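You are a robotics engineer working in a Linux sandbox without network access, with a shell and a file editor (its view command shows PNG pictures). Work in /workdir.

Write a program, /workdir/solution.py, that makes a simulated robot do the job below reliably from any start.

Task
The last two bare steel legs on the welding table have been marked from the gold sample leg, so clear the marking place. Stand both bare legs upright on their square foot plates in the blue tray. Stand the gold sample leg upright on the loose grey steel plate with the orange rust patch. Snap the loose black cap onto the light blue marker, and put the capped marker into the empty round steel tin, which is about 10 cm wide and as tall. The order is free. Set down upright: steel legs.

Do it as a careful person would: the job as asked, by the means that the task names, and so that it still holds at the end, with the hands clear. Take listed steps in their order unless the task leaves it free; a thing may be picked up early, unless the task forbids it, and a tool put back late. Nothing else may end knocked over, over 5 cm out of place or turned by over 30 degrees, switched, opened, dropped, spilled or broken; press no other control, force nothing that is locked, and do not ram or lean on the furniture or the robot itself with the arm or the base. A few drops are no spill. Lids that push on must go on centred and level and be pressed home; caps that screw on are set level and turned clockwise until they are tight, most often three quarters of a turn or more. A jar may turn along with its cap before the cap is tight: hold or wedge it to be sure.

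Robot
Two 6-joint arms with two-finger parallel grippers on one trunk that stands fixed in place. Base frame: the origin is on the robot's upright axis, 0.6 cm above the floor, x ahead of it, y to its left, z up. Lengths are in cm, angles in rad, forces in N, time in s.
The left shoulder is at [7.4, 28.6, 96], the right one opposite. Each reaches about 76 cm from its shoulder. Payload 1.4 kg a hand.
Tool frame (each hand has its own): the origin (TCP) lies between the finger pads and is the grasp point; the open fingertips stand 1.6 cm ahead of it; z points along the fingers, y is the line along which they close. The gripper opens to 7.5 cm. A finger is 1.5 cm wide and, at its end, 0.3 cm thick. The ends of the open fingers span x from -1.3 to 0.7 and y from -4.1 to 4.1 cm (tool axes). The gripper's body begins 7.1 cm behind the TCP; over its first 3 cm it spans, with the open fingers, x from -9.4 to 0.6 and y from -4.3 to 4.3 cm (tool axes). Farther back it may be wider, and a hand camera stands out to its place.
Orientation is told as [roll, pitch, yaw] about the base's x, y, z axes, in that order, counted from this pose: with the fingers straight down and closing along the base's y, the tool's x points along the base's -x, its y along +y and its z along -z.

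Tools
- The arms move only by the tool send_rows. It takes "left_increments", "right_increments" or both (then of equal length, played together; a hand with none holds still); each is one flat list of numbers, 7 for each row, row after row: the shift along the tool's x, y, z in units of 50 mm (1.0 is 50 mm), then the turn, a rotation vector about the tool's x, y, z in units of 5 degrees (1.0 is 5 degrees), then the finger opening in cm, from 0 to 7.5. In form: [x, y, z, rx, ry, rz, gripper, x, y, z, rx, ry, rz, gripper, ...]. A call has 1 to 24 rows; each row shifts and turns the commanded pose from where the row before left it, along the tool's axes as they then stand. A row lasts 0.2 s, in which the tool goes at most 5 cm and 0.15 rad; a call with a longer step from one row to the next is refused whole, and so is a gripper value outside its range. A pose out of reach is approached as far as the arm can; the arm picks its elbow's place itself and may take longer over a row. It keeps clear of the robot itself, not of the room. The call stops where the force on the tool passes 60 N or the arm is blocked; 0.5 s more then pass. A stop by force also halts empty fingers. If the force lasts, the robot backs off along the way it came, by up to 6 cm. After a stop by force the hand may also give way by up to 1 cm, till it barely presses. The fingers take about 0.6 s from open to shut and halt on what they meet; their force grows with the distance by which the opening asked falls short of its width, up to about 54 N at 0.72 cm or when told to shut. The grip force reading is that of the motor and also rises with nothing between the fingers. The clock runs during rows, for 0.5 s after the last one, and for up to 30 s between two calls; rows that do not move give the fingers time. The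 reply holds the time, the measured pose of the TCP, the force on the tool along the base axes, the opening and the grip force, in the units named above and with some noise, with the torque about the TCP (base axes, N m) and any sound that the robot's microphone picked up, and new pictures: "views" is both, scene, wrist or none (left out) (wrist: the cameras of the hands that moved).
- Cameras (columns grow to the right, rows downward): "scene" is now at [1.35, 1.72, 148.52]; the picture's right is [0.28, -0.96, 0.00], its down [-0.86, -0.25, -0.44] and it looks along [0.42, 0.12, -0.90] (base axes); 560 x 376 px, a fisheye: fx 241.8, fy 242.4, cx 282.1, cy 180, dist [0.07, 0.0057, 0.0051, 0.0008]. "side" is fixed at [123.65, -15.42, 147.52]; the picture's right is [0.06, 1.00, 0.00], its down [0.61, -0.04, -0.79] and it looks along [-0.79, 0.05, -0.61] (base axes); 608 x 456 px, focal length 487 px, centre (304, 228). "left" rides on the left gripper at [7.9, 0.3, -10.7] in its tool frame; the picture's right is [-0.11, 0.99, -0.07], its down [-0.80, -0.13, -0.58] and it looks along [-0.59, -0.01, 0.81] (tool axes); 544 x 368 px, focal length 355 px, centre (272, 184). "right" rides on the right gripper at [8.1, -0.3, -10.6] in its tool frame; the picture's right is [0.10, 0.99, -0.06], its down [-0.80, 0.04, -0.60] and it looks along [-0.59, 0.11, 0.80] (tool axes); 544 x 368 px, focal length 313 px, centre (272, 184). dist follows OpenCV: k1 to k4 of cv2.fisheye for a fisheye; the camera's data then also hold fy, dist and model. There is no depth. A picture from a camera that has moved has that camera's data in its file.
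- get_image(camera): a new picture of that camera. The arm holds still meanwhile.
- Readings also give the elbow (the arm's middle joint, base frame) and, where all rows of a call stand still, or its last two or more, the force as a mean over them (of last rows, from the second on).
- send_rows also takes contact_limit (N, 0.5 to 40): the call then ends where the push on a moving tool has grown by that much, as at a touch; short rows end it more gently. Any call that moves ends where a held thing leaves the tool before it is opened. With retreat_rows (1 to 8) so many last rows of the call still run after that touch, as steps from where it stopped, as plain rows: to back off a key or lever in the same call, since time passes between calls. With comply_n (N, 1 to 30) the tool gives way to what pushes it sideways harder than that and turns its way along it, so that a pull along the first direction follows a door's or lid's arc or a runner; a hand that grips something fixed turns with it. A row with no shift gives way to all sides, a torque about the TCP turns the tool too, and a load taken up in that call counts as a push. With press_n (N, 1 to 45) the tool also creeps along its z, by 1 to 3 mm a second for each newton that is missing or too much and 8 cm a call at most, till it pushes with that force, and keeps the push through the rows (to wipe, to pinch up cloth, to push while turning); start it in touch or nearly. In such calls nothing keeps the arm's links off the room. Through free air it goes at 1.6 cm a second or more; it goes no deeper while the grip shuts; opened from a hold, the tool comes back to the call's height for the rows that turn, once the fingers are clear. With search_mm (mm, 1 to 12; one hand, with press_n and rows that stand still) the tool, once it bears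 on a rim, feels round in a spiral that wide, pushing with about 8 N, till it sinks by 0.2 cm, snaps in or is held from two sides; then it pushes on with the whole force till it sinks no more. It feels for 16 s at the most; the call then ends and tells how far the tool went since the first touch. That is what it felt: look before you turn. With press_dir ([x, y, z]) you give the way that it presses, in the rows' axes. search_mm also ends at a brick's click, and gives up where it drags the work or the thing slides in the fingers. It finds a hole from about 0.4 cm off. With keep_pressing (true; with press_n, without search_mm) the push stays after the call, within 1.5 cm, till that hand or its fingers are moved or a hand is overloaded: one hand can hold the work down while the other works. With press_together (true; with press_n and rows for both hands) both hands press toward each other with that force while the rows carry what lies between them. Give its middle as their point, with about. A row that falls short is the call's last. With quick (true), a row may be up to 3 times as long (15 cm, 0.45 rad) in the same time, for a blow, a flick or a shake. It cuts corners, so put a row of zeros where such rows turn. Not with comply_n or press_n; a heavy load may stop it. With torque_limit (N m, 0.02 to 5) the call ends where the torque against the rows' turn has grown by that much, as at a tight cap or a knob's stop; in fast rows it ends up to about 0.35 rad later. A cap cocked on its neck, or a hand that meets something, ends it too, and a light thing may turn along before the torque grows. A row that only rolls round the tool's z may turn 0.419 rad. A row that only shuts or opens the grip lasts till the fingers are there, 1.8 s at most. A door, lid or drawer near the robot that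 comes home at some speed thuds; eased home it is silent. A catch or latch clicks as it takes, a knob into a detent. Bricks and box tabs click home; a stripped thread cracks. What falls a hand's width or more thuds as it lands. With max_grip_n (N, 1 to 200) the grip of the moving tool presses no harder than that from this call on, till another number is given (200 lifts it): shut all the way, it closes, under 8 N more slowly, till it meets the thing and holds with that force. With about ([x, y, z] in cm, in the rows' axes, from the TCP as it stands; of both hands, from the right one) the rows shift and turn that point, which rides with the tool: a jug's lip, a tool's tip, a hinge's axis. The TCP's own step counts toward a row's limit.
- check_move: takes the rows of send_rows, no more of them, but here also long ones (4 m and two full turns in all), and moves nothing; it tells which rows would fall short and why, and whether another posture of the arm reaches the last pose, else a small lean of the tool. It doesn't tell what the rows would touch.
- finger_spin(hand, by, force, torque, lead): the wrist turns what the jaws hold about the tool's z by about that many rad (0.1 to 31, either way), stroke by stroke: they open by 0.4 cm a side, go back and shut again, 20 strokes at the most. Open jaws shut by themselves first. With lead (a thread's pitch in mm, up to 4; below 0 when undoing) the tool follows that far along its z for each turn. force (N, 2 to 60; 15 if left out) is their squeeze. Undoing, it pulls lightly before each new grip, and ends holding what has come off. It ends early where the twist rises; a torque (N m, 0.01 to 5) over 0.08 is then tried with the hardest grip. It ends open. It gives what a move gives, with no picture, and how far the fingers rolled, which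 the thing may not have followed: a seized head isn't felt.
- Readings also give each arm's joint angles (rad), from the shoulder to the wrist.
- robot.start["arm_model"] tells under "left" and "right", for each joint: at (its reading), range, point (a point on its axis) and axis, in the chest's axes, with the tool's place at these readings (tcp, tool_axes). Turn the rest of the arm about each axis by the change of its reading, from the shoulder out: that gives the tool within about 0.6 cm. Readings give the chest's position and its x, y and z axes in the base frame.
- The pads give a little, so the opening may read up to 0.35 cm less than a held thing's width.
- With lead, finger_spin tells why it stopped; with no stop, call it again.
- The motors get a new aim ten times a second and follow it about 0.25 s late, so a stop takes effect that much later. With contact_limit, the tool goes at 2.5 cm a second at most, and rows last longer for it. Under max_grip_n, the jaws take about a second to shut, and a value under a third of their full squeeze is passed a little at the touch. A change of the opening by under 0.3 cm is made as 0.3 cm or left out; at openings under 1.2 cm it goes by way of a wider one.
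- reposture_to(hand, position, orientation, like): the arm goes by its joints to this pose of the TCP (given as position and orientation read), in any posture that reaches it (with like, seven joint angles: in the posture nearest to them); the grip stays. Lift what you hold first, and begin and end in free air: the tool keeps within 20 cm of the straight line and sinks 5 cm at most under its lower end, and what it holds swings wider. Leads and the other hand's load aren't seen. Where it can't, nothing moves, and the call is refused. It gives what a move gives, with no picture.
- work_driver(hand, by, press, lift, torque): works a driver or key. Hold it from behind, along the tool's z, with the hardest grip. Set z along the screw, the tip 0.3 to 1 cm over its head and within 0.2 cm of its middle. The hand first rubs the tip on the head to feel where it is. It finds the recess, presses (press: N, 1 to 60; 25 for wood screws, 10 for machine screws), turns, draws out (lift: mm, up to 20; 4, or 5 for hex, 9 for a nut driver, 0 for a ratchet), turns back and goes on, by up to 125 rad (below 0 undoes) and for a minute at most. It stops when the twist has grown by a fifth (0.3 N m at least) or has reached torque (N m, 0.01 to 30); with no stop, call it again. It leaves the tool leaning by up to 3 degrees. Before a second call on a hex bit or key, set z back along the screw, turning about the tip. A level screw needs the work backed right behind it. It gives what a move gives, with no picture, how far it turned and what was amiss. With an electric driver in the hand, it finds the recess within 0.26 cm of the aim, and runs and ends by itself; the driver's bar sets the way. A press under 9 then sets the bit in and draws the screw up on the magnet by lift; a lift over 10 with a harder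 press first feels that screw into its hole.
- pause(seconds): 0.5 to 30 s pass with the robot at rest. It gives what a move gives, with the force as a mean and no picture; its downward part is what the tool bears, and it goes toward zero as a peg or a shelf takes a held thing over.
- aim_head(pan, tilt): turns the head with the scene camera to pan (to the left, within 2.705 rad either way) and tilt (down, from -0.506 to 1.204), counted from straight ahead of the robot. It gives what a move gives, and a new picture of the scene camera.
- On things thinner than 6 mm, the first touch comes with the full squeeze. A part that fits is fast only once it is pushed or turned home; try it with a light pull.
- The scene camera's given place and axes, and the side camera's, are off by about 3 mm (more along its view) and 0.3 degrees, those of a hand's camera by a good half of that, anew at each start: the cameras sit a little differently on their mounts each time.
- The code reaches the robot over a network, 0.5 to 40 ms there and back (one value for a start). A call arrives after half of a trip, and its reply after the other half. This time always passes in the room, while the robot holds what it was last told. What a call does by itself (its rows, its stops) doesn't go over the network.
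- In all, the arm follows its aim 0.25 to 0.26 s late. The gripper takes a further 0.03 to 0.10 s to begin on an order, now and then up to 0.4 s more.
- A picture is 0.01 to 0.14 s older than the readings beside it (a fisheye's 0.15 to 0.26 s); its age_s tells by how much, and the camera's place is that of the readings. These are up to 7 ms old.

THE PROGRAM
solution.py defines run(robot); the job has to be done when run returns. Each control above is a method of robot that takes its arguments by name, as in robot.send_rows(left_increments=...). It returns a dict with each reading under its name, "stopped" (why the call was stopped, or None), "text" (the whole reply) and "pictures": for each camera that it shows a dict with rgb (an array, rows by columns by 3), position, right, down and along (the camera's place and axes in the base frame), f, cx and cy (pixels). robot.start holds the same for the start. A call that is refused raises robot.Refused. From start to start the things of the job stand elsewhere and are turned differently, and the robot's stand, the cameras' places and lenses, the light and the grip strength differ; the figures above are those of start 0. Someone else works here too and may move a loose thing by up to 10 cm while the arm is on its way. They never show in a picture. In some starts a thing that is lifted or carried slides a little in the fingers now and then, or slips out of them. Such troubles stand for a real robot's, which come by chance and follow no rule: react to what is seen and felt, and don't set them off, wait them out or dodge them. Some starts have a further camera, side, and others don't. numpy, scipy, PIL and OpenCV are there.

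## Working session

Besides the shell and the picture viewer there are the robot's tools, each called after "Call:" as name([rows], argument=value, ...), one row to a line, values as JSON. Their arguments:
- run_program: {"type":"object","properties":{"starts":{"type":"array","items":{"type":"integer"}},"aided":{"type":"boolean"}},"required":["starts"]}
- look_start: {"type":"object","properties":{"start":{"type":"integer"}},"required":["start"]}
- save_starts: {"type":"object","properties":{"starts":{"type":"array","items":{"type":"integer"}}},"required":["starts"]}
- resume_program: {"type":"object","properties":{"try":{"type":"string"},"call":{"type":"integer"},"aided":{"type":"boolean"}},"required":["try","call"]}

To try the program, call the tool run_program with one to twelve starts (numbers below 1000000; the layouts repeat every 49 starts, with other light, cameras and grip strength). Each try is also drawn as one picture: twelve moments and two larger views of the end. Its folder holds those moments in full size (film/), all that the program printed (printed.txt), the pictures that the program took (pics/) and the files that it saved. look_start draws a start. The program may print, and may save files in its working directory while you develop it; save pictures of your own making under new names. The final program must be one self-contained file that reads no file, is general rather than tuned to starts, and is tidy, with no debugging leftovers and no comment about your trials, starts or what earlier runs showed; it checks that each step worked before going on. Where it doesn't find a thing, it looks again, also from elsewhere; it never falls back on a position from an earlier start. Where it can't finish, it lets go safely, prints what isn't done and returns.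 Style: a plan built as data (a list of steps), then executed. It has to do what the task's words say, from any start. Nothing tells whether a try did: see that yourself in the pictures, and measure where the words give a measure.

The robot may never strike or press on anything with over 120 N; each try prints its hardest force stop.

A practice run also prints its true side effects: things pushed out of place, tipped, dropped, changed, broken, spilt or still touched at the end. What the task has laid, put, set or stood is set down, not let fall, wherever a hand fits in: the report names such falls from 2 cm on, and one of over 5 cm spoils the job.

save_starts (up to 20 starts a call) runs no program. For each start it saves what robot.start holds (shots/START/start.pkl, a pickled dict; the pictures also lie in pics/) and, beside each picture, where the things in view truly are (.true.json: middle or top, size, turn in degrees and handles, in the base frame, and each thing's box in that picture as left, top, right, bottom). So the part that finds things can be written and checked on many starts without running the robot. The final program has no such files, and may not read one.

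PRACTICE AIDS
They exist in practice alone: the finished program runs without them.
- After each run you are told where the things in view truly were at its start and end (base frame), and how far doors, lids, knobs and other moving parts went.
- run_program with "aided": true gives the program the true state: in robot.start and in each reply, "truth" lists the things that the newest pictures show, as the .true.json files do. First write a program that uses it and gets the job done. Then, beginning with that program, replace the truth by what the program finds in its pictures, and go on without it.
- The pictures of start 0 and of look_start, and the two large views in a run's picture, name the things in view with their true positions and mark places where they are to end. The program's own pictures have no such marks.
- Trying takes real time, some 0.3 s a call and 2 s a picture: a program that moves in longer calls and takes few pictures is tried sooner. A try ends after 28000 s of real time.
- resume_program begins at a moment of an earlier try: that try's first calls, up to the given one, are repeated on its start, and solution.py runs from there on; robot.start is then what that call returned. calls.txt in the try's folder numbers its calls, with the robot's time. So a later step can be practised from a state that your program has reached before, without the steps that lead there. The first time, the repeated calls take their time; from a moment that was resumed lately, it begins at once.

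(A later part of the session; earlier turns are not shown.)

```bash
cd /workdir && cat src/25_things.py src/30_view.py
```

```text
# ---------------------------------------------------------------- the things of the job
# An upright thing's origin is the middle of its underside. A leg's post stands on its
# (-x, -y) corner. Marker and cap have theirs mid-axis, with x toward the tip or the mouth.

def pieces(*chains, length=1.6):
    """The polylines cut into pieces (n, 2, 3) of about this length."""
    found = []
    for chain in chains:
        for a, b in zip(chain, chain[1:]):
            points = np.linspace(a, b, max(1, round(norm(np.subtract(b, a)) / length)) + 1)
            found += zip(points, points[1:])
    return np.array(found)


def rectangle(x, y, z, corner):
    return [[(sign * x, corner - y, z), (sign * x, y - corner, z)] for sign in (-1, 1)] + \
           [[(corner - x, sign * y, z), (x - corner, sign * y, z)] for sign in (-1, 1)]


def unhidden(edges, solids, eye):
    middles = edges.mean(1)
    return edges[~np.any([solid.hides(middles, eye) for solid in solids], 0)]


POST = np.array([-4.0, -4.0, 0.0])
LEG_HEIGHT = 17.8
POST_MARKS = LEG_HEIGHT - 0.8 * np.arange(5)  # short pieces at the top, which is all that a level hand sees
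LEG_SOLIDS = [block((-4.8, -4.8, 0), (-3.2, -3.2, LEG_HEIGHT)), block((-4.8, -4.8, 0), (4.8, -3.2, 1.8)),
              block((-4.8, -4.8, 0), (-3.2, 4.8, 1.8)), block((-4.8, -4.8, 0), (4.2, 4.2, 0.2))]
LEG_HALF_EDGES = pieces(
    [*grid([-3.2], [-4.8], POST_MARKS), (-3.2, -4.8, 1.8), (4.8, -4.8, 1.8), (4.8, -3.2, 1.8), (-3.2, -3.2, 1.8)],
    [(-4.8, -4.8, 17.8), (-3.2, -4.8, 17.8), (-3.2, -3.2, 17.8)],
    [(-4.8, -4.8, 0.1), (4.8, -4.8, 0.1), (4.8, -4.8, 1.8)],
    [(-3.2, -3.2, 0.2), (4.8, -3.2, 0.2), (4.8, -3.2, 1.8)], [(4.2, -3.2, 0.1), (4.2, 4.2, 0.1)])
LEG_EDGES = np.vstack([LEG_HALF_EDGES, LEG_HALF_EDGES[..., [1, 0, 2]], pieces(
    [*grid([-4.8], [-4.8], POST_MARKS), (-4.8, -4.8, 0)], [*grid([-3.2], [-3.2], POST_MARKS), (-3.2, -3.2, 1.8)])])
TRAY_FLOOR = 0.3
TRAY_SOLIDS = [block((-15, -12, 0), (15, -11.7, 4)), block((-15, 11.7, 0), (15, 12, 4)),
               block((-15, -12, 0), (-14.7, 12, 4)), block((14.7, -12, 0), (15, 12, 4)),
               block((-15, -12, 0), (15, 12, TRAY_FLOOR))]
TRAY_EDGES = pieces(*rectangle(14.95, 11.95, 4, 1.5), *rectangle(15, 12, 0, 1.5), length=3)
PLATE_TOP = 0.5
PLATE_SOLIDS = [block((-7.5, -5.5, 0), (7.5, 5.5, PLATE_TOP))]
PLATE_EDGES = pieces(*rectangle(7.5, 5.5, PLATE_TOP, 0.2), length=2)
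TIN_RADIUS, TIN_HEIGHT, TIN_FLOOR = 5.0, 10.0, 0.7
TIN_SOLIDS = [block((-5, -5, 0), (5, 5, TIN_HEIGHT), TIN_RADIUS, 0.4), block((-5, -5, 0), (5, 5, TIN_FLOOR), TIN_RADIUS)]
MARKER_HALF, MARKER_RADIUS, SHOULDER = 6.3, 0.65, 3.2
CAP_HALF, CAP_RADIUS = 2.3, 0.75


def tin_outline(eye):
    facing = np.arctan2(eye[1], eye[0])
    limb = np.arccos(min(1, TIN_RADIUS / max(norm(eye[:2]), 0.1)))

    def arc(half_angle, count, z):
        angles = facing + np.linspace(-half_angle, half_angle, count + 1)
        return np.c_[TIN_RADIUS * np.cos(angles), TIN_RADIUS * np.sin(angles), 0 * angles + z]

    chains = [arc(np.pi, 22, TIN_HEIGHT)]
    if limb > 0.5:
        chains += [arc(limb, 9, 0), *zip(arc(limb, 1, 0), arc(limb, 1, TIN_HEIGHT))]
    return pieces(*chains)


def turned_outline(profile, eye, ends):
    """Silhouette of a profile of (x, radius) round the x axis, run so that its inside
    lies on one hand throughout; ends tells which of the two ends to draw."""
    toward = unit(eye * (0, 1, 1))
    beside = np.cross(toward, (1, 0, 0))
    chains = [[(x, 0, 0) + radius * beside for x, radius in profile],
              [(x, 0, 0) - radius * beside for x, radius in profile[::-1]]]
    for sign in ends:
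        x, radius = profile[0 if sign < 0 else -1]
        bulge = -toward if sign * (eye[0] - x) > 0 else toward
        chains.append([(x, 0, 0) + radius * (np.cos(a) * sign * beside + np.sin(a) * bulge)
                       for a in np.linspace(0.5, np.pi - 0.5, 4)])
    return pieces(*chains, length=0.8)


BARREL = [(-MARKER_HALF, 0.55), (-6.0, MARKER_RADIUS), (SHOULDER, MARKER_RADIUS)]
NOSE = [(SHOULDER + 0.2, 0.5), (4.6, 0.5), (5.7, 0.2), (MARKER_HALF, 0.12)]
CAP_PROFILE = np.array([(-CAP_HALF, 0.6), (-1.2, CAP_RADIUS), (CAP_HALF, CAP_RADIUS)])
SEATED = SHOULDER + CAP_HALF
CAPPED_END = SEATED + CAP_HALF


def ring(x, y, z, count=12):
    angles = np.arange(count) * 2 * np.pi / count
    return np.c_[x * np.cos(angles), y * np.sin(angles), np.full(count, z)]


def rod(start, end, radius):
    return [block((start, -radius, -radius), (end, radius, radius))]


@dataclass(frozen=True, eq=False)
class Grip:
    """How a thing is handled: tool poses in its frame with the cost of each, balls that cover it,
    and its bulk, balls that fill the room it takes up."""
    grasps: np.ndarray
    costs: np.ndarray
    opening: float
    balls: np.ndarray
    bulk: np.ndarray
    weight: float = 0.0
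    balance: tuple = (0, 0, 0)


def leg_grip():
    """By the post: square to a face, or at full stretch also askew or with the fingertips."""
    plain = grid(range(4), np.arange(-0.3, 1.55, 0.15), (13.8, 15.6), [0], [0])
    stretched = [grid(range(4), [tilt], [15.6], (0, -0.2, 0.2, -0.55, 0.55), [short])
                 for tilt, short in ((1.4, 0.6), (1.58, 0.6), (1.58, 1.0), (1.58, 1.4))]
    face, tilt, height, skew, short = np.vstack([plain, *stretched]).T
    grasps = hand_pose(POST + np.outer(height, UP), face * np.pi / 2 + skew, tilt) @ frame(np.outer(-short, UP))
    post, sheet = beads((-4, -4, 3, 1.1), (-4, -4, 16.8, 1.1), 8), (-1.6, 0.3, 2.2, 4.1)
    balls = np.vstack([post, grid(span(4, 2), [-4], [1], [1]), grid([-4], sheet, [1], [1]), grid(sheet, sheet, [0.2], [0.25])])
    bulk = np.vstack([post, grid(span(4, 0.8), span(4, 0.8), [1], [1])])
    return Grip(grasps, 0.7 * abs(tilt - 0.3) + 0.6 * (height > 14) + 6 * short + 12 * abs(skew),
                7.0, balls, bulk, 7.5, (-2.4, -2.4, 4.5))


ROUGH = 2.0  # the least cost of a grasp that leaves the thing's pose in doubt


def fingertip_drop(tilt):
    """How far the fingertips reach below the TCP."""
    return 1.55 * np.cos(tilt) + 0.75 * abs(np.sin(tilt))


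def rod_grip(start, end, radius, places):
    """From both sides at one of these places, with the fingertips on the table; in a tight spot askew or leaning."""
    plain = grid(places, (0, np.pi), np.arange(-0.2, 0.75, 0.15), [0], [0], [0])
    rough = grid(places, (0, np.pi), (-0.1, 0.25, 0.6), span(0.5, 0.5), span(0.17, 0.17), [ROUGH])
    x, heading, tilt, skew, lean, extra = np.vstack([plain, rough]).T
    behind = (fingertip_drop(tilt) - radius) / np.cos(tilt)
    grasps = hand_pose(np.outer(x, (1, 0, 0)), heading + skew, tilt, lean) @ frame(np.outer(-behind, UP))
    balls, bulk = (beads((start + radius, 0, 0, radius), (end - radius, 0, 0, radius), round((end - start) / step))
                   for step in (1, 0.3))
    return Grip(grasps, abs(tilt - 0.5) + extra + abs(skew) + 5 * abs(lean), 4.0, balls, bulk)


@dataclass(frozen=True, eq=False)
class Cue:
    """The tint weighs brightness, redness and blueness so that the marked points score
    about 1 more than this part of the plain ones."""
    tint: tuple
    marked: np.ndarray
    plain: np.ndarray
    part: float = 0.6


@dataclass(frozen=True, eq=False)
class Kind:
    """Shape and looks; the plain points of the first cue lie on the table."""
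    outline: object
    solids: list
    cues: tuple
    core: float
    rest: float = 0.0
    period: float = 2 * np.pi
    grip: Grip = None
    floor: float = 0.0


ON_FOOT, ON_POST = grid((-1.5, 0.8, 3), (-1.5, 0.8, 3), [0.2]), POST + grid([0], [0], range(3, 18, 2))
ON_BARREL, ON_PLATE = grid(np.linspace(-5.5, 2.5, 9), [0], [0]), grid((-6.3, -5, 5, 6.3), (-4.4, 4.4), [PLATE_TOP])
BARE_LEG = Kind(lambda eye: unhidden(LEG_EDGES, LEG_SOLIDS[:3], eye), LEG_SOLIDS,
                (Cue((-1.5, -9, 2), ON_FOOT, ring(8, 8, 0)), Cue((0, 7, -3), ON_POST, ON_FOOT)), 4, grip=leg_grip())
GOLD_LEG = replace(BARE_LEG, cues=(Cue((0, -2, -5), ON_FOOT, ring(8, 8, 0)),
                                   Cue((0, -2, -5), ON_POST, ring(4, 4, 11) + POST)))
TRAY = Kind(lambda eye: unhidden(TRAY_EDGES, TRAY_SOLIDS, eye), TRAY_SOLIDS,
            (Cue((0, -4, 4), grid(span(12, 6), (-9, -3, 3, 9), [2]), ring(22, 19, 2)),), 11, period=np.pi, floor=TRAY_FLOOR)
PLATE = Kind(lambda eye: PLATE_EDGES, PLATE_SOLIDS,
             (Cue((0, -15, 0), ON_PLATE, ring(11, 9, 0)), Cue((0, 3, -0.3), ring(1.5, 1, PLATE_TOP, 6), ON_PLATE)),
             5, period=np.pi, floor=PLATE_TOP)
TIN = Kind(tin_outline, TIN_SOLIDS,
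           (Cue((-1.1, 0, 0), np.vstack([ring(3.8, 3.8, z, 8) for z in (1, 9.5)]), ring(9, 9, 5)),), 5, period=0.1)
MARKER = Kind(lambda eye: np.vstack([turned_outline(BARREL, eye, (-1, 1)), turned_outline(NOSE, eye, ())]),
              rod(-MARKER_HALF, MARKER_HALF, MARKER_RADIUS),
              (Cue((0.6, -4.5, 4.5), ON_BARREL, ring(7, 2.4, 0) - (1.5, 0, 0), 0.85),
               Cue((-1, 0, 0), grid((3.8, 4.2, 4.6), [0], [0]), ON_BARREL)), 1, MARKER_RADIUS,
              grip=rod_grip(-MARKER_HALF, MARKER_HALF, MARKER_RADIUS, (-4.5, -1)))
CAPPED_MARKER = replace(
    MARKER, solids=rod(-MARKER_HALF, CAPPED_END, CAP_RADIUS), rest=0.72,
    grip=rod_grip(-MARKER_HALF, CAPPED_END, 0.72, (-4.5, -1, SEATED + 0.9)),
    outline=lambda eye: np.vstack([turned_outline(BARREL, eye, (-1, 1)),
                                   turned_outline(CAP_PROFILE[::-1] * (-1, 1) + (SEATED, 0), eye, (1,))]))
CAP = Kind(lambda eye: turned_outline(CAP_PROFILE, eye, (-1, 1)), rod(-CAP_HALF, CAP_HALF, CAP_RADIUS),
           (Cue((-1, 0, 0), grid(span(1.8, 0.6), [0], [0]), ring(4, 2.4, 0)),
            Cue((-2, 0, 0), grid(span(1.8, 0.6), [0], [0]), ring(3.6, 2, 0, 24), 0.97)), 0.7, CAP_RADIUS, np.pi,
           rod_grip(-CAP_HALF, CAP_HALF, CAP_RADIUS, [-0.9]))


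# ---------------------------------------------------------------- pictures

DIRECTIONS = 16


def sample(image, pixels):
    """Bilinear values of an image at any array of pixels; zero outside."""
    count = pixels.size // 2
    sheet = np.zeros((count // 256 + 1, 256, 2), np.float32)
    sheet.reshape(-1, 2)[:count] = pixels.reshape(-1, 2).clip(-9, 9999)
    values = cv2.remap(image, sheet, None, cv2.INTER_LINEAR).reshape(-1, *image.shape[2:])
    return values[:count].reshape(pixels.shape[:-1] + image.shape[2:])


def blurred(image, sigma):
    return cv2.GaussianBlur(image, (0, 0), sigma)


def told_pose(picture):
    axes = np.c_[picture["right"], picture["down"], picture["along"]]
    return frame(picture["position"], Rotation.from_matrix(axes).as_matrix())


class View:
    """A picture with its camera's model. Points are given to it in the camera's frame."""

    def __init__(self, camera, picture):
        self.camera, self.told_pose = camera, told_pose(picture)
        self.focal = np.array([picture["f"], picture.get("fy", picture["f"])])
        self.centre = np.array([picture["cx"], picture["cy"]]) - 0.5
        self.fisheye = picture["dist"] if picture.get("model") == "fisheye" else None
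        red, green, blue = cv2.split(np.log(np.asarray(picture["rgb"], np.float32) + 12))
        self.colour = cv2.merge([(red + green + blue) / 3, red - green, blue - green])
        self.table_colour = np.median(self.colour[::8, ::8], (0, 1))
        self.vivid = self.colour * np.float32([1, 2.5, 1.8])
        self.free = np.pad(np.ones(np.subtract(red.shape, 6), np.float32), 3)

    def pixels(self, points):
        if self.fisheye is None:
            gain = 1 / np.maximum(points[..., 2], 0.1)
        else:
            radius = np.hypot(points[..., 0], points[..., 1]) + 1e-9
            angle = np.arctan2(radius, points[..., 2])
            gain = angle * np.polyval([*self.fisheye[::-1], 1], angle * angle) / radius
        return points[..., :2] * gain[..., None] * self.focal + self.centre

    def mark(self, corners, free=0):
        """Leave out the part of the picture that a convex piece fills, or take it in again."""
        if corners[:, 2].min() > 1:
            hull = cv2.convexHull(self.pixels(corners).round().astype(np.int32))
            cv2.fillConvexPoly(self.free, hull, free)

    def shows(self, points):
        return sample(self.free, self.pixels(points)) > 0.9

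    @cached_property
    def edge_maps(self):
        """How much an edge of each direction stands out at each pixel: a broad map and a sharp one."""
        smooth = blurred(self.vivid, 0.7)
        right, down = cv2.Sobel(smooth, -1, 1, 0) / 8, cv2.Sobel(smooth, -1, 0, 1) / 8
        y, x = np.mgrid[-5:6, -5:6]
        maps = []
        for angle in np.arange(DIRECTIONS) * np.pi / DIRECTIONS:
            c, s = float(np.cos(angle)), float(np.sin(angle))
            streak = np.exp(-((x * c + y * s) / 3.5) ** 2 - ((y * c - x * s) / 0.8) ** 2)
            slope = cv2.filter2D(down * c - right * s, -1, streak / streak.sum())
            maps.append(np.einsum("ijk,ijk->ij", slope, slope))
        power = np.array(maps)
        strength = power / (power + 0.02 ** 2 + 0.5 * power.mean(0))
        broad = [blurred(cv2.dilate(layer, np.ones((3, 3))), 2) for layer in strength]
        return [np.array([(layer - cv2.blur(layer, (31, 31))) * self.free for layer in layers])
                for layers in (broad, strength)]

    def direction(self, edges):
        x, y = np.moveaxis(np.diff(self.pixels(edges), axis=-2)[..., 0, :], -1, 0)
        return np.round(np.arctan2(y, x) / np.pi * DIRECTIONS).astype(int) % DIRECTIONS

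    def response(self, middles, directions, sharp):
        column, row = np.moveaxis(self.pixels(middles) + 0.5, -1, 0)
        rows, columns = self.free.shape
        return self.edge_maps[sharp][directions, row.clip(0, rows - 1).astype(int),
                                     column.clip(0, columns - 1).astype(int)]

    def trace(self, edges, reach):
        """For each edge: its normal, how far along it the picture's edge lies, and how clear that is."""
        ends = self.pixels(edges)
        normals = unit(ends[:, 1] - ends[:, 0]) @ [[0, 1], [-1, 0]]
        points = ends[:, :1] + np.linspace(0.05, 0.95, 9)[:, None] * (ends[:, 1:] - ends[:, :1])
        offsets = span(reach + 1.5, 0.5)
        profiles = sample(self.vivid, points[:, :, None] + offsets[:, None] * normals[:, None, None]).mean(1)
        slopes = 2 * norm(ndimage.gaussian_filter1d(profiles, 1.1, 1, order=1), axis=-1)
        before, here, after = slopes[:, 2:-4], slopes[:, 3:-3], slopes[:, 4:-2]
        shifts = offsets[3:-3] + 0.25 * np.clip((before - after) / np.minimum(before - 2 * here + after, -1e-9), -1, 1)
        clear = (here > before) * (here >= after) * here ** 2 / (
            here ** 2 + 0.02 ** 2 + 0.1 * here.max(1, keepdims=True) ** 2)
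        best = np.arange(len(edges)), np.argmax(clear * np.exp(-(shifts / reach) ** 2), 1)
        return normals, shifts[best], clear[best] * (sample(self.free, points).mean(1) > 0.7)

    def level(self, points, measure, part):
        """The quantile of a measure of colour over each set of points; NaN where too few show."""
        pixels = self.pixels(points)
        shown = sample(self.free, pixels) > 0.9
        values = np.sort(np.where(shown, measure(sample(self.colour, pixels)), np.nan))
        level = np.take_along_axis(values, (part * shown.sum(-1, keepdims=True)).astype(int), -1)[..., 0]
        return np.where(shown.mean(-1) > 0.3, level, np.nan)

    def likeness(self, kind, poses):
        """How well the colours speak for a thing of this kind at each pose, up to 1."""
        scores = []
        for cue in kind.cues:
            marked, plain = (self.level(apply(poses, points), lambda colour: colour @ cue.tint, part)
                             for points, part in ((cue.marked, 0.35), (cue.plain, cue.part)))
            scores.append(np.nan_to_num(marked - plain, nan=0.3).clip(-0.5, 1))
        return (np.mean(scores, 0) + np.min(scores, 0)) / 2

    def taper(self, pose):
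        """How much more the shading changes toward the -x end of a cap at this pose than toward the other."""
        _, y, z = inv(pose)[:3, 3]
        bands = np.linspace((-1.9, 1.4, -1.0, 0.3), (-1.4, 1.9, -0.3, 1.0), 6).T
        x, angle = grid(bands.ravel(), np.arctan2(z, y) + span(0.75, 0.15)).T
        skin = np.c_[x, 0.7 * np.cos(angle), 0.7 * np.sin(angle)]
        outer, inner = sample(self.colour, self.pixels(apply(pose, skin)))[:, 0].reshape(2, 2, 6, -1).mean(2)
        behind, ahead = np.log(abs(outer - inner).mean(1) + 0.01)
        return behind - ahead

    def light_blue_in(self, pose):
        """How clearly the mouth of a tin at this pose shows a spot that is both lighter and bluer than the rest."""
        mouth = grid(span(4.2, 0.2), span(4.2, 0.2), [TIN_HEIGHT])
        colour = sample(blurred(self.colour, 1.5), self.pixels(apply(pose, mouth[norm(mouth[:, :2], axis=1) < 4.2])))
        brightness, red, blue = (colour - np.median(colour, 0)).T
        return np.quantile(np.minimum(brightness / 0.5, (blue - red) / 0.1), 0.99)

    def strangeness(self, colour):
        """How unlike the table a colour is, lit or in shade."""
        brightness, red, blue = np.moveaxis(colour - self.table_colour, -1, 0)
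        return norm([(brightness + 0.15) / 0.7, red / 0.09, blue / 0.11], axis=0)

    def scan(self, kind, camera, places, yaws, sharp):
        """For each yaw, the score and pose of the best of these neighbouring places."""
        to_camera, middle, trials = inv(camera), places.mean(0), []
        shifts = (places - middle) @ camera[:3, :3]
        for pose in flat(*middle, yaws):
            edges = apply(to_camera @ pose, kind.outline((inv(pose) @ camera)[:3, 3]))
            poses = shifted(to_camera @ pose, shifts)
            strange = self.level(apply(poses, kind.cues[0].plain), self.strangeness, 0.6)
            scores = (self.response(edges.mean(1) + shifts[:, None], self.direction(edges), sharp).sum(-1) / max(len(edges), 1)
                      + 0.3 * self.likeness(kind, poses) - 0.2 * (np.nan_to_num(strange, nan=1).clip(0.7, 2) - 0.7))
            trials.append((scores.max(), camera @ poses[scores.argmax()]))
        return trials
```

```bash
cd /workdir && cat src/35_estimate.py src/40_arm.py src/60_plan.py
```

```text
# ---------------------------------------------------------------- what isn't known exactly

class Estimate:
    """One Gaussian over the errors of cameras and arms, the table's height and the things' poses."""

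    def __init__(self):
        self.mean, self.covariance = np.zeros(0), np.zeros((0, 0))

    def add(self, spread):
        slots = np.arange(len(spread)) + len(self.mean)
        self.mean, self.covariance = np.pad(self.mean, (0, len(spread))), np.pad(self.covariance, (0, len(spread)))
        self.fade(slots, spread, 0)
        return slots

    def fade(self, slots, spread, kept):
        """Keep only this part of what is known about the slots."""
        self.mean[slots] *= kept
        self.covariance[slots] *= kept
        self.covariance[:, slots] *= kept
        self.loosen(slots, np.multiply(spread, np.sqrt(1 - kept ** 2)))

    def loosen(self, slots, spread):
        self.covariance[slots, slots] += np.square(spread)

    def slopes(self, function, state):
        """Derivatives of a function of stacked states; the first axis runs over the state."""
        return (function(state + 1e-5 * np.eye(len(state))) - function(state)) / 1e-5

    def weigh(self, state, rows, misses):
        """Mean and covariance given measurements of unit noise that are linear round the state."""
        shared = self.covariance @ rows.T
        gain = np.linalg.solve(rows @ shared + np.eye(len(rows)), shared.T).T
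        covariance = self.covariance - gain @ shared.T
        return self.mean + gain @ (misses + rows @ (state - self.mean)), (covariance + covariance.T) / 2

    def impose(self, function, noise):
        """Take in that a function of the state is zero within this noise."""
        rows = self.slopes(function, self.mean).T
        self.mean, self.covariance = self.weigh(self.mean, rows / noise, -function(self.mean) / noise)

    def explore(self, state, pixels, score):
        """The likely state near this one with the best score, sought along the directions
        that move the pixels most."""
        values, vectors = np.linalg.eigh(self.covariance)
        root = vectors * np.sqrt(values.clip(0))
        motion = self.slopes(pixels, state).reshape(len(state), -1).T @ root
        _, sizes, axes = np.linalg.svd(motion / np.sqrt(len(motion) / 2), full_matrices=False)
        sizes, axes = sizes[:6], axes[:6] @ root.T
        chance = np.random.default_rng(0)
        count = int(np.clip(60 * np.prod(np.maximum(sizes / 2, 1)), 300, 9000))
        trials = 1.4 * chance.normal(size=(count, len(sizes)))
        for step in (3, 2, 1.5, 1, 0.5, 0):
            merits = score(state + trials @ axes, step < 2) - 0.25 * dot(trials, trials)
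            best = trials[np.argsort(-merits)[:24]]
            trials = best + np.minimum(step / sizes, 0.7) * chance.normal(size=(20,) + best.shape)
            trials = np.vstack([best, *trials])
        return state + best[0] @ axes


# ---------------------------------------------------------------- the arms

STIFFNESS = np.array([8000.0, 8000, 8000, 1000, 1000, 1000])  # N cm per rad
FRICTION = np.array([4.5, 10, 7.5, 6.5, 6.5, 5.5]) / 1000  # rad by which a joint trails its command
JOINT_ERROR = (0.025, 0.035, 0.045, 0.055, 0.055, 0.05)
SHIFT, DRIFT = (0.2, 0.2, 0.2), (0.15, 0.15, 0.15, 0.007, 0.007, 0.007)
OPEN = 7.5


class Setback(Exception):
    """Something didn't go as it should; the step is begun anew."""


class Link:
    """The robot, with its latest readings and the sounds heard so far."""

    def __init__(self, robot):
        self.robot, self.reading, self.sounds = robot, dict(robot.start), ""

    def call(self, name, **arguments):
        try:
            reply = getattr(self.robot, name)(**arguments)
        except self.robot.Refused as refusal:
            raise Setback(f"{name} was refused: {refusal}") from None
        self.reading.update(reply)
        self.sounds += str(reply.get("heard") or "")
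        return reply

    def drive(self, ways):
        """Command each of the arms through its poses, all in step."""
        for first in range(0, min(map(len, ways.values())), 24):
            reply = self.call("send_rows", **{arm.side + "_increments": arm.rows(poses[first:first + 24])
                                              for arm, poses in ways.items()})
            if reply["stopped"] or "out of reach" in reply["text"]:
                for arm in ways:
                    arm.halt()
                raise Setback(reply["stopped"] or "a pose was out of reach")


class Arm:
    """One arm. Its poses are true ones: the readings corrected by what the cameras have shown.
    The soft joints are commanded ahead of the goal by their friction and by the force to put out."""

    def __init__(self, link, estimate, side):
        self.link, self.estimate, self.side = link, estimate, side
        self.kinematics = Kinematics(link.reading, side)
        self.command = read_pose(link.reading, side)
        self.camera = inv(self.command) @ told_pose(link.reading["pictures"][side])
        self.goal = self.seen_from = self.angles
        self.opening, self.grip_gap, self.held = OPEN, OPEN, None
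        self.trim, self.drag, self.lead = np.zeros((3, 6))
        self.unload()
        self.offsets, self.shift, self.drift = map(estimate.add, (JOINT_ERROR, SHIFT, DRIFT))
        self.forget()

    @property
    def angles(self):
        return self.kinematics.angles(read_pose(self.link.reading, self.side))

    @property
    def gap(self):
        return self.link.reading[self.side + "_finger_gap"]

    @property
    def pose(self):
        return self.pose_at(self.angles, self.estimate.mean)

    @property
    def aim(self):
        return self.pose_at(self.goal, self.estimate.mean)

    @property
    def error(self):
        return (self.pose - self.aim)[:3, 3]

    @property
    def softness(self):
        """How far the tool sinks under a newton."""
        return self.aim[2, 3] - self.pose_at(self.goal - self.give(self.goal), self.estimate.mean)[2, 3]

    def pose_at(self, angles, state):
        pose = self.kinematics.pose(angles + state[..., self.offsets])
        return shifted(pose, state[..., self.shift]) @ nudge(state[..., self.drift])

    def angles_for(self, poses):
        state = self.estimate.mean
        poses = shifted(poses @ inv(nudge(state[self.drift])), -state[self.shift])
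        return self.kinematics.angles(poses) - state[self.offsets]

    def balls(self, hand):
        return np.vstack([link_balls(self.kinematics, self.angles), carried(self.pose, hand)])

    def forget(self):
        """Know no more of the readings' error than that it is small in the middle of the arm's field."""
        self.estimate.fade(np.r_[self.offsets, self.shift, self.drift], JOINT_ERROR + SHIFT + DRIFT, 0)
        middle = hand_pose(self.kinematics.base + (44, 0, -16), 0, 0.3)
        angles = self.kinematics.angles(middle)
        self.estimate.impose(lambda state: (self.pose_at(angles, state) - middle)[..., :3, 3], 0.5)

    def age(self):
        """Part of the readings' error changes with the posture."""
        self.estimate.fade(self.drift, DRIFT, 0.98 * np.exp(-norm(self.angles - self.seen_from)))
        self.seen_from = self.angles

    def unload(self):
        """The arm puts out the force lift at the lift point of its tool, along the lift way."""
        self.lift, self.lift_point, self.lift_way = 0.0, np.zeros(3), UP

    def give(self, angles):
        """How far each joint yields for a newton put out."""
        return self.kinematics.torques(angles + self.estimate.mean[self.offsets], self.lift_point, self.lift_way) / STIFFNESS

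    def friction(self, angles):
        """It grows with the force put out and, at the shoulder, with the arm's reach."""
        reach = norm((self.kinematics.chain(angles)[0][3] - self.kinematics.base)[:2])
        return FRICTION * (1, reach / 34, 1, 1, 1, 1) * (1 + self.drag) + 0.07 * abs(self.lift * self.give(angles))

    def commands(self, angles, lifts):
        angles = np.array(angles)
        return self.kinematics.pose(angles + self.trim + np.reshape(lifts, (-1, 1)) * self.give(angles))

    def rows(self, poses):
        steps, self.command = inv([self.command, *poses[:-1]]) @ poses, poses[-1]
        return np.c_[steps[:, :3, 3] / 5, turn_vector(steps[:, :3, :3]) / np.radians(5),
                     np.full(len(steps), self.opening)].ravel().tolist()

    def send(self, angles, lifts=None):
        stations = [self.command, *self.commands(angles, self.lift if lifts is None else lifts)]
        self.link.drive({self: np.vstack([straight(a, b, 4.4) for a, b in zip(stations, stations[1:])])})

    def halt(self):
        """Make the pose that the arm has got to its commanded one."""
        reading = self.link.reading
        self.command, self.goal = read_pose(reading, self.side), self.angles
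        self.lift = max(self.lift, 0) * (self.gap > 0.6)
        self.link.call("reposture_to", hand=self.side, position=reading[self.side + "_position"],
                       orientation=reading[self.side + "_orientation"])

    def follow(self, poses, lift=None):
        """Go through the poses, while the upward force put out changes evenly to lift."""
        stations = self.angles_for(np.array(poses))
        kept = np.exp(-(norm(stations[-1] - self.goal) / 0.6) ** 2)
        self.trim, self.drag, self.lead = kept * self.trim, kept * self.drag, 0
        commands = []
        for previous, angles in zip([self.angles, *stations], stations):
            self.lead = np.clip(self.lead + (angles - previous) / 0.003, -1, 1)
            commands.append(angles + self.lead * self.friction(angles))
        lift = self.lift if lift is None else lift
        lifts = np.r_[np.linspace(self.lift, lift, len(commands) + 1)[1:], [lift] * 3]
        self.goal, self.lift = stations[-1], lift
        self.send(commands + [commands[-1]] * 2 + [self.goal], lifts)

    def move(self, pose, step=1.5, lift=None):
        self.follow(straight(self.aim, pose, step), lift)

    def settle(self, tolerance=0.1, learning=(0.2, 0.4, 0.4, 0.4, 0.4, 0.4)):
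        """Jog the joints that miss the goal. What they miss is put down in part to an offset, the trim,
        and in part to more or less friction, the drag."""
        for part in learning:
            distance, angle = apart(self.pose, self.aim)
            if max(distance, 12 * angle) < tolerance:
                break
            miss = self.goal - self.angles
            self.trim = np.clip(self.trim + part * miss, -0.025, 0.025)
            self.drag = np.clip(self.drag + part * miss * self.lead / FRICTION, -0.8, 1)
            self.lead = np.clip(miss / 0.0015, -1, 1)
            jog = self.goal + self.lead * self.friction(self.goal)
            self.send([jog, jog, self.goal])

    def weigh(self):
        """Match the force put out to the load, by how far the tool hangs below its aim."""
        for _ in range(3):
            self.settle(0.4, (0, 0))
            if abs(self.error[2]) < 0.3:
                break
            self.follow([self.aim] * 2, np.clip(self.lift - 0.8 * self.error[2] / self.softness, 2, 14))

    def fingers(self, opening):
        self.opening = opening
        self.send([self.goal] * 5)
        self.grip_gap = self.gap

    def grip_changed(self):
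        """Whether the fingers have moved on what they hold since this was last asked."""
        before, self.grip_gap = self.grip_gap, self.gap
        return abs(self.gap - before) > 0.08

    def touch(self, distance, doubt=2.0):
        """Go down by about this distance till something holds the tool up, and rest there; False if nothing does.
        What the tool stays behind is taken off the force put out, so that it keeps its slant."""
        weight, level = self.lift, self.aim[2, 3] - distance
        bearing = 1.3 + 0.25 * weight * self.softness
        while self.aim[2, 3] > level - doubt:
            self.move(shifted(self.aim, -np.clip(self.aim[2, 3] - level, 0.55 * bearing, 3) * UP), 0.6)
            lag = self.error[2]
            self.goal, self.lift = self.angles_for(shifted(self.aim, lag * UP)), self.lift - lag / self.softness
            if (weight - self.lift) * self.softness > bearing and lag > 0.35 * bearing:
                self.send([self.goal], np.array([max(self.lift, 0)]))
                self.lift = max(self.lift, 0)
                return True
        self.lift = weight
        return False


# ---------------------------------------------------------------- choosing grasps and places

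LIFT = 3.0
OVER_ALL = LEG_HEIGHT + 1
CAP_ON_MARKER = flat(SEATED, 0, 0, np.pi)
DRAWN_OFF = frame(-5 * UP)
HARDEST_PRESS = 42
MOST_GIVE = 0.49  # rad; a joint that stays much farther behind its command counts as blocked
FOOT_CORNERS = grid((-4.8, 4.8), (-4.8, 4.8), [0])


def backed(poses, distance=7.0):
    """The tool drawn back and up from a grasp."""
    return shifted(poses, distance * unit(0.5 * UP - poses[..., :3, 2]))


@dataclass
class Goals:
    """Poses that a thing may be given, with their costs; it comes down to them from the hover height."""
    poses: np.ndarray
    costs: np.ndarray
    hover: float = LIFT
    opening: float = None

    def __post_init__(self):
        usable = np.isfinite(self.costs)
        self.poses, self.costs = self.poses[usable], self.costs[usable]


@dataclass
class Choice:
    """A way to take a thing; with a stop, it is set down at one of those places and taken anew."""
    cost: float
    thing: Thing
    arm: Arm
    grasp: np.ndarray
    stop: Goals = None


def foot_gaps(first, second):
    """The gap between the feet of two legs, for each pair of their poses."""
    def one_way(a, b):
        corners = apply(inv(a)[:, None] @ b, FOOT_CORNERS)[..., :2]
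        return np.maximum(corners.min(-2), -corners.max(-2)).max(-1) - 4.8
    return np.maximum(one_way(first, second), one_way(second, first).T)


class Planner:
    """Weighs the ways to take and to leave things. Cost tables run over arm, grasp and pose."""

    def __init__(self, scene):
        self.scene, self.arms = scene, list(scene.arms.values())
        self.ground, self.chance = None, np.random.default_rng(0)
        self.shunned = {arm: [] for arm in self.arms}

    def note_ground(self):
        """Between the places where the things have been seen to stand, there is table."""
        feet = [thing.place + thing.kind.core * ring(1, 1, 0) for thing in self.scene.resting()]
        self.ground = ConvexHull(np.vstack(feet)[:, :2])

    def inland(self, points):
        """How far within the known ground the outermost of each set of points lies."""
        return -(points[..., :2] @ self.ground.equations[:, :2].T + self.ground.equations[:, 2]).max((-1, -2))

    def room(self, thing, poses, hover, support=None):
        """The thing's clearance at each pose; on its way down, it may pass a little closer."""
        low, high = (clearance(carried(shifted(poses, z * UP), thing.kind.grip.balls), self.scene.solids(but=[thing, support]))
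                     for z in (0, hover))
        return np.minimum(low, high + 0.7)

    def on_table(self, thing, step=4.0):
        places = grid(*(np.arange(low, high, step) for low, high in zip(self.ground.min_bound, self.ground.max_bound)))
        poses = flat(*places.T[..., None], self.scene.table + thing.kind.rest, np.arange(0, 6.2, 0.3)).reshape(-1, 4, 4)
        inland = self.inland(carried(poses, thing.kind.grip.balls))
        costs = 0.4 * pinch(inland, -1, 3) if thing.heavy else 2 * pinch(inland, -6, 3)
        spots = Goals(poses, costs + 0.03 * norm(poses[:, :3, 3] - thing.place, axis=1))
        return Goals(spots.poses, spots.costs + pinch(self.room(thing, spots.poses, LIFT), 1.5, 4.5))

    def on_support(self, leg, support, poses, costs, hover):
        poses = support.pose @ poses
        return Goals(poses, costs + pinch(self.room(leg, poses, hover, support), 0.6, 3), hover, 5.0)

    def on_plate(self, leg, plate):
        x, y, yaw = grid(span(3, 1.5), span(1.6, 0.8), np.arange(24) * np.pi / 12).T
        poses = flat(x, y, PLATE_TOP, yaw)
        overhang = (abs(apply(poses, FOOT_CORNERS)[..., :2]) - (7.5, 5.5)).max((1, 2))
        return self.on_support(leg, plate, poses, 5 * (overhang + 0.7) + 0.5 * abs(x), LIFT)

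    def in_tray(self, leg, tray):
        x, y, yaw = grid((-7.5, -6, -3, 0, 3, 6, 7.5), (-5.4, -3, 0, 3, 5.4), np.arange(24) * np.pi / 12).T
        poses = flat(x, y, TRAY_FLOOR, yaw)
        margin = ((13.5, 10.5) - abs(apply(poses, FOOT_CORNERS)[..., :2])).min((1, 2))
        return self.on_support(leg, tray, poses, 1.5 * pinch(margin, 0.2, 2.4), 6.0)

    def sharing_tray(self, leg, tray, next_leg):
        """Places in the tray, each dearer by the best place that it leaves for the next leg."""
        goals, later = self.in_tray(leg, tray), self.in_tray(next_leg, tray)
        leaving = self.leaving(next_leg, later)
        taking = self.taking(next_leg)
        costs = (leaving + np.minimum(taking, next_leg.kind.grip.costs + 4)[..., None]).min((0, 1))
        left = (costs + pinch(foot_gaps(goals.poses, later.poses), 0.9, 3)).min(1)
        return replace(goals, costs=goals.costs + np.minimum(left, 30) - min(left.min(), 30))

    def in_tin(self, tin):
        """The capped marker standing aslant on the tin's floor, on either end."""
        yaw, slope, flipped = grid(np.arange(0, 6.2, 0.26), (1.05, 1.2, 1.35), (0, 1)).T
        from_end = flat(np.where(flipped, CAPPED_END, MARKER_HALF), 0, 0, np.pi * flipped)
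        foot = frame((-2.2, 0, TIN_FLOOR + 0.8), turn(np.outer(-slope, (0, 1, 0))))
        return Goals(tin.pose @ flat(0, 0, 0, yaw) @ foot @ from_end, 4 * (slope - 1.05), TIN_HEIGHT + 1, 3.0)

    def strain(self, arm, thing, grasps, goals):
        """The cost, by grasp and goal, of having the hand there and of coming and going.
        It is higher near the tool poses that have led to a setback."""
        tools = (goals.poses @ grasps[:, None]).reshape(-1, 4, 4)
        ways = np.stack([tools, backed(tools), shifted(tools, goals.hover * UP)], 1)
        costs = self.scene.space(arm, goals.opening or thing.kind.grip.opening, but=[thing]).strain(ways)
        for pose in self.shunned[arm]:
            costs += 3 * np.exp(-norm((ways - pose) * (1.5, 1.5, 1.5, 0.15), axis=(2, 3)).min(1) ** 2)
        return costs.reshape(len(grasps), -1) + goals.costs

    def leaving(self, thing, goals, grasps=None):
        grasps = thing.kind.grip.grasps if grasps is None else grasps
        return np.array([self.strain(arm, thing, grasps, goals) for arm in self.arms])

    def taking(self, thing):
        if thing.holder:
            costs = np.full((len(self.arms), len(thing.kind.grip.grasps)), np.inf)
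            costs[self.arms.index(thing.holder), thing.grasp] = 0
            return costs
        return self.leaving(thing, Goals(thing.pose[None], np.zeros(1)))[..., 0] + thing.kind.grip.costs

    def capping(self, marker, cap):
        """For each way to share out marker and cap between the arms, what each grasp costs:
        they are held square, near the back, with the hands leaning away from each other."""
        costs = []
        for thing, back, least_tilt in ((marker, -3, 0.0), (cap, 0, 0.2)):
            grip = thing.kind.grip
            heading, tilt, _ = hand_turns(grip.grasps)
            fit = (abs(heading) < 0.1) & (grip.costs < ROUGH) & (grip.grasps[:, 0, 3] < back)
            costs.append(np.where(fit, 0.5 * pinch(tilt, least_tilt, 0.5), np.inf))
        only = np.where(np.eye(2), 0, np.inf)[..., None]
        return [(costs[0] + first, costs[1] + second) for first, second in (only, only[::-1])]

    def meeting(self, marker, cap):
        """Poses, high over all things, in which the two hands hold the cap seated on the marker.
        The hands stand off to either side of the head's line of sight, and so clear of each other."""
        x, y, z, yaw, slope = grid((28, 34, 40), span(12, 6), (7, 13), span(0.6, 0.2), span(0.4, 0.2)).T
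        yaw = yaw - np.sign(marker.holder.kinematics.base[1]) * np.pi / 2
        axes = flat(x, y, self.scene.table + OVER_ALL + z, yaw) @ nudge(np.outer(slope, (0, 0, 0, 0, 1, 0)))
        _, beside, above = apply(inv(axes), [self.scene.head])[:, 0].T
        rolls = np.outer((-1, 1), np.arange(0.7, 1.55, 0.1)).reshape(-1, 1)
        poses = axes @ nudge((rolls - np.arctan2(beside, above))[..., None] * (0, 0, 0, 1, 0, 0))
        tools, costs = [], []
        for thing, seats, play in ((marker, poses, (-4, 4)), (cap, poses @ CAP_ON_MARKER, [])):
            arm, seats = thing.holder, seats.reshape(-1, 4, 4)
            space = self.scene.space(arm, OPEN, self.scene.table + OVER_ALL, but=[marker, cap])
            ways = seats[:, None] @ frame([(0, 0, 0), *grid([-5], play, play)]) @ inv(thing.local)
            ways = np.hstack([ways, ways[:, :1] @ DRAWN_OFF])
            angles = arm.kinematics.angles(ways[:, 0])
            give = HARDEST_PRESS * arm.kinematics.torques(angles, thing.local[:3, 3], seats[:, :3, 0]) / STIFFNESS
            strain = (space.strain(ways) + pinch(space.margin(angles + give), -0.03, 0.1)
                      + 22 * np.maximum(abs(give).max(1), MOST_GIVE))
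            tools.append(ways[:, 0].reshape(poses.shape))
            costs.append(strain.reshape(len(rolls), -1))
        joints = apply(axes, [(SEATED, 0, 0)])
        sights = joints[:, 0] - self.scene.head
        behind = self.scene.head + sights * (self.scene.table - self.scene.head[2]) / sights[:, 2:]
        backdrop = np.any([solid.hides(behind, self.scene.head) for solid in self.scene.solids(but=[marker, cap])], 0)
        by_place = 1.5 * backdrop - 0.1 * self.inland(joints).clip(-15, 0) + self.chance.uniform(0, 0.6, len(axes))
        costs = ((costs[0] + by_place)[:, None] + costs[1] + 0.5 * pinch(abs(rolls), 0.6, 1.3)
                 + np.where(rolls * rolls.T < 0, 0, np.inf)[..., None])
        first, second, axis = cheapest(costs, "place for the hands to meet")
        return tools[0][first, axis], tools[1][second, axis]

    def choose(self, thing, finish):
        """The best way to take the thing, given what it costs to finish with each arm and grasp."""
        taking = self.taking(thing)
        costs, stop = taking + finish, None
        least = taking.min() + (finish + thing.kind.grip.costs).min() + 2.5
        if costs.min() > least:
            spots = self.on_table(thing, 6.0 if thing.heavy else 4.0)
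            between = self.leaving(thing, replace(spots, costs=0 * spots.costs))
            onward = (between + (finish + thing.kind.grip.costs)[..., None]).min((0, 1)) + spots.costs + 2.5
            relayed = taking + (between + onward).min(-1, initial=np.inf)
            if relayed.min() < costs.min():
                costs, stop = relayed, replace(spots, costs=onward)
        arm, grasp = np.unravel_index(costs.argmin(), costs.shape)
        return Choice(costs.min(), thing, self.arms[arm], thing.kind.grip.grasps[grasp], stop)


def cheapest(costs, what):
    if not np.isfinite(costs).any():
        raise Setback(f"there is no {what}")
    return np.unravel_index(costs.argmin(), costs.shape)
```

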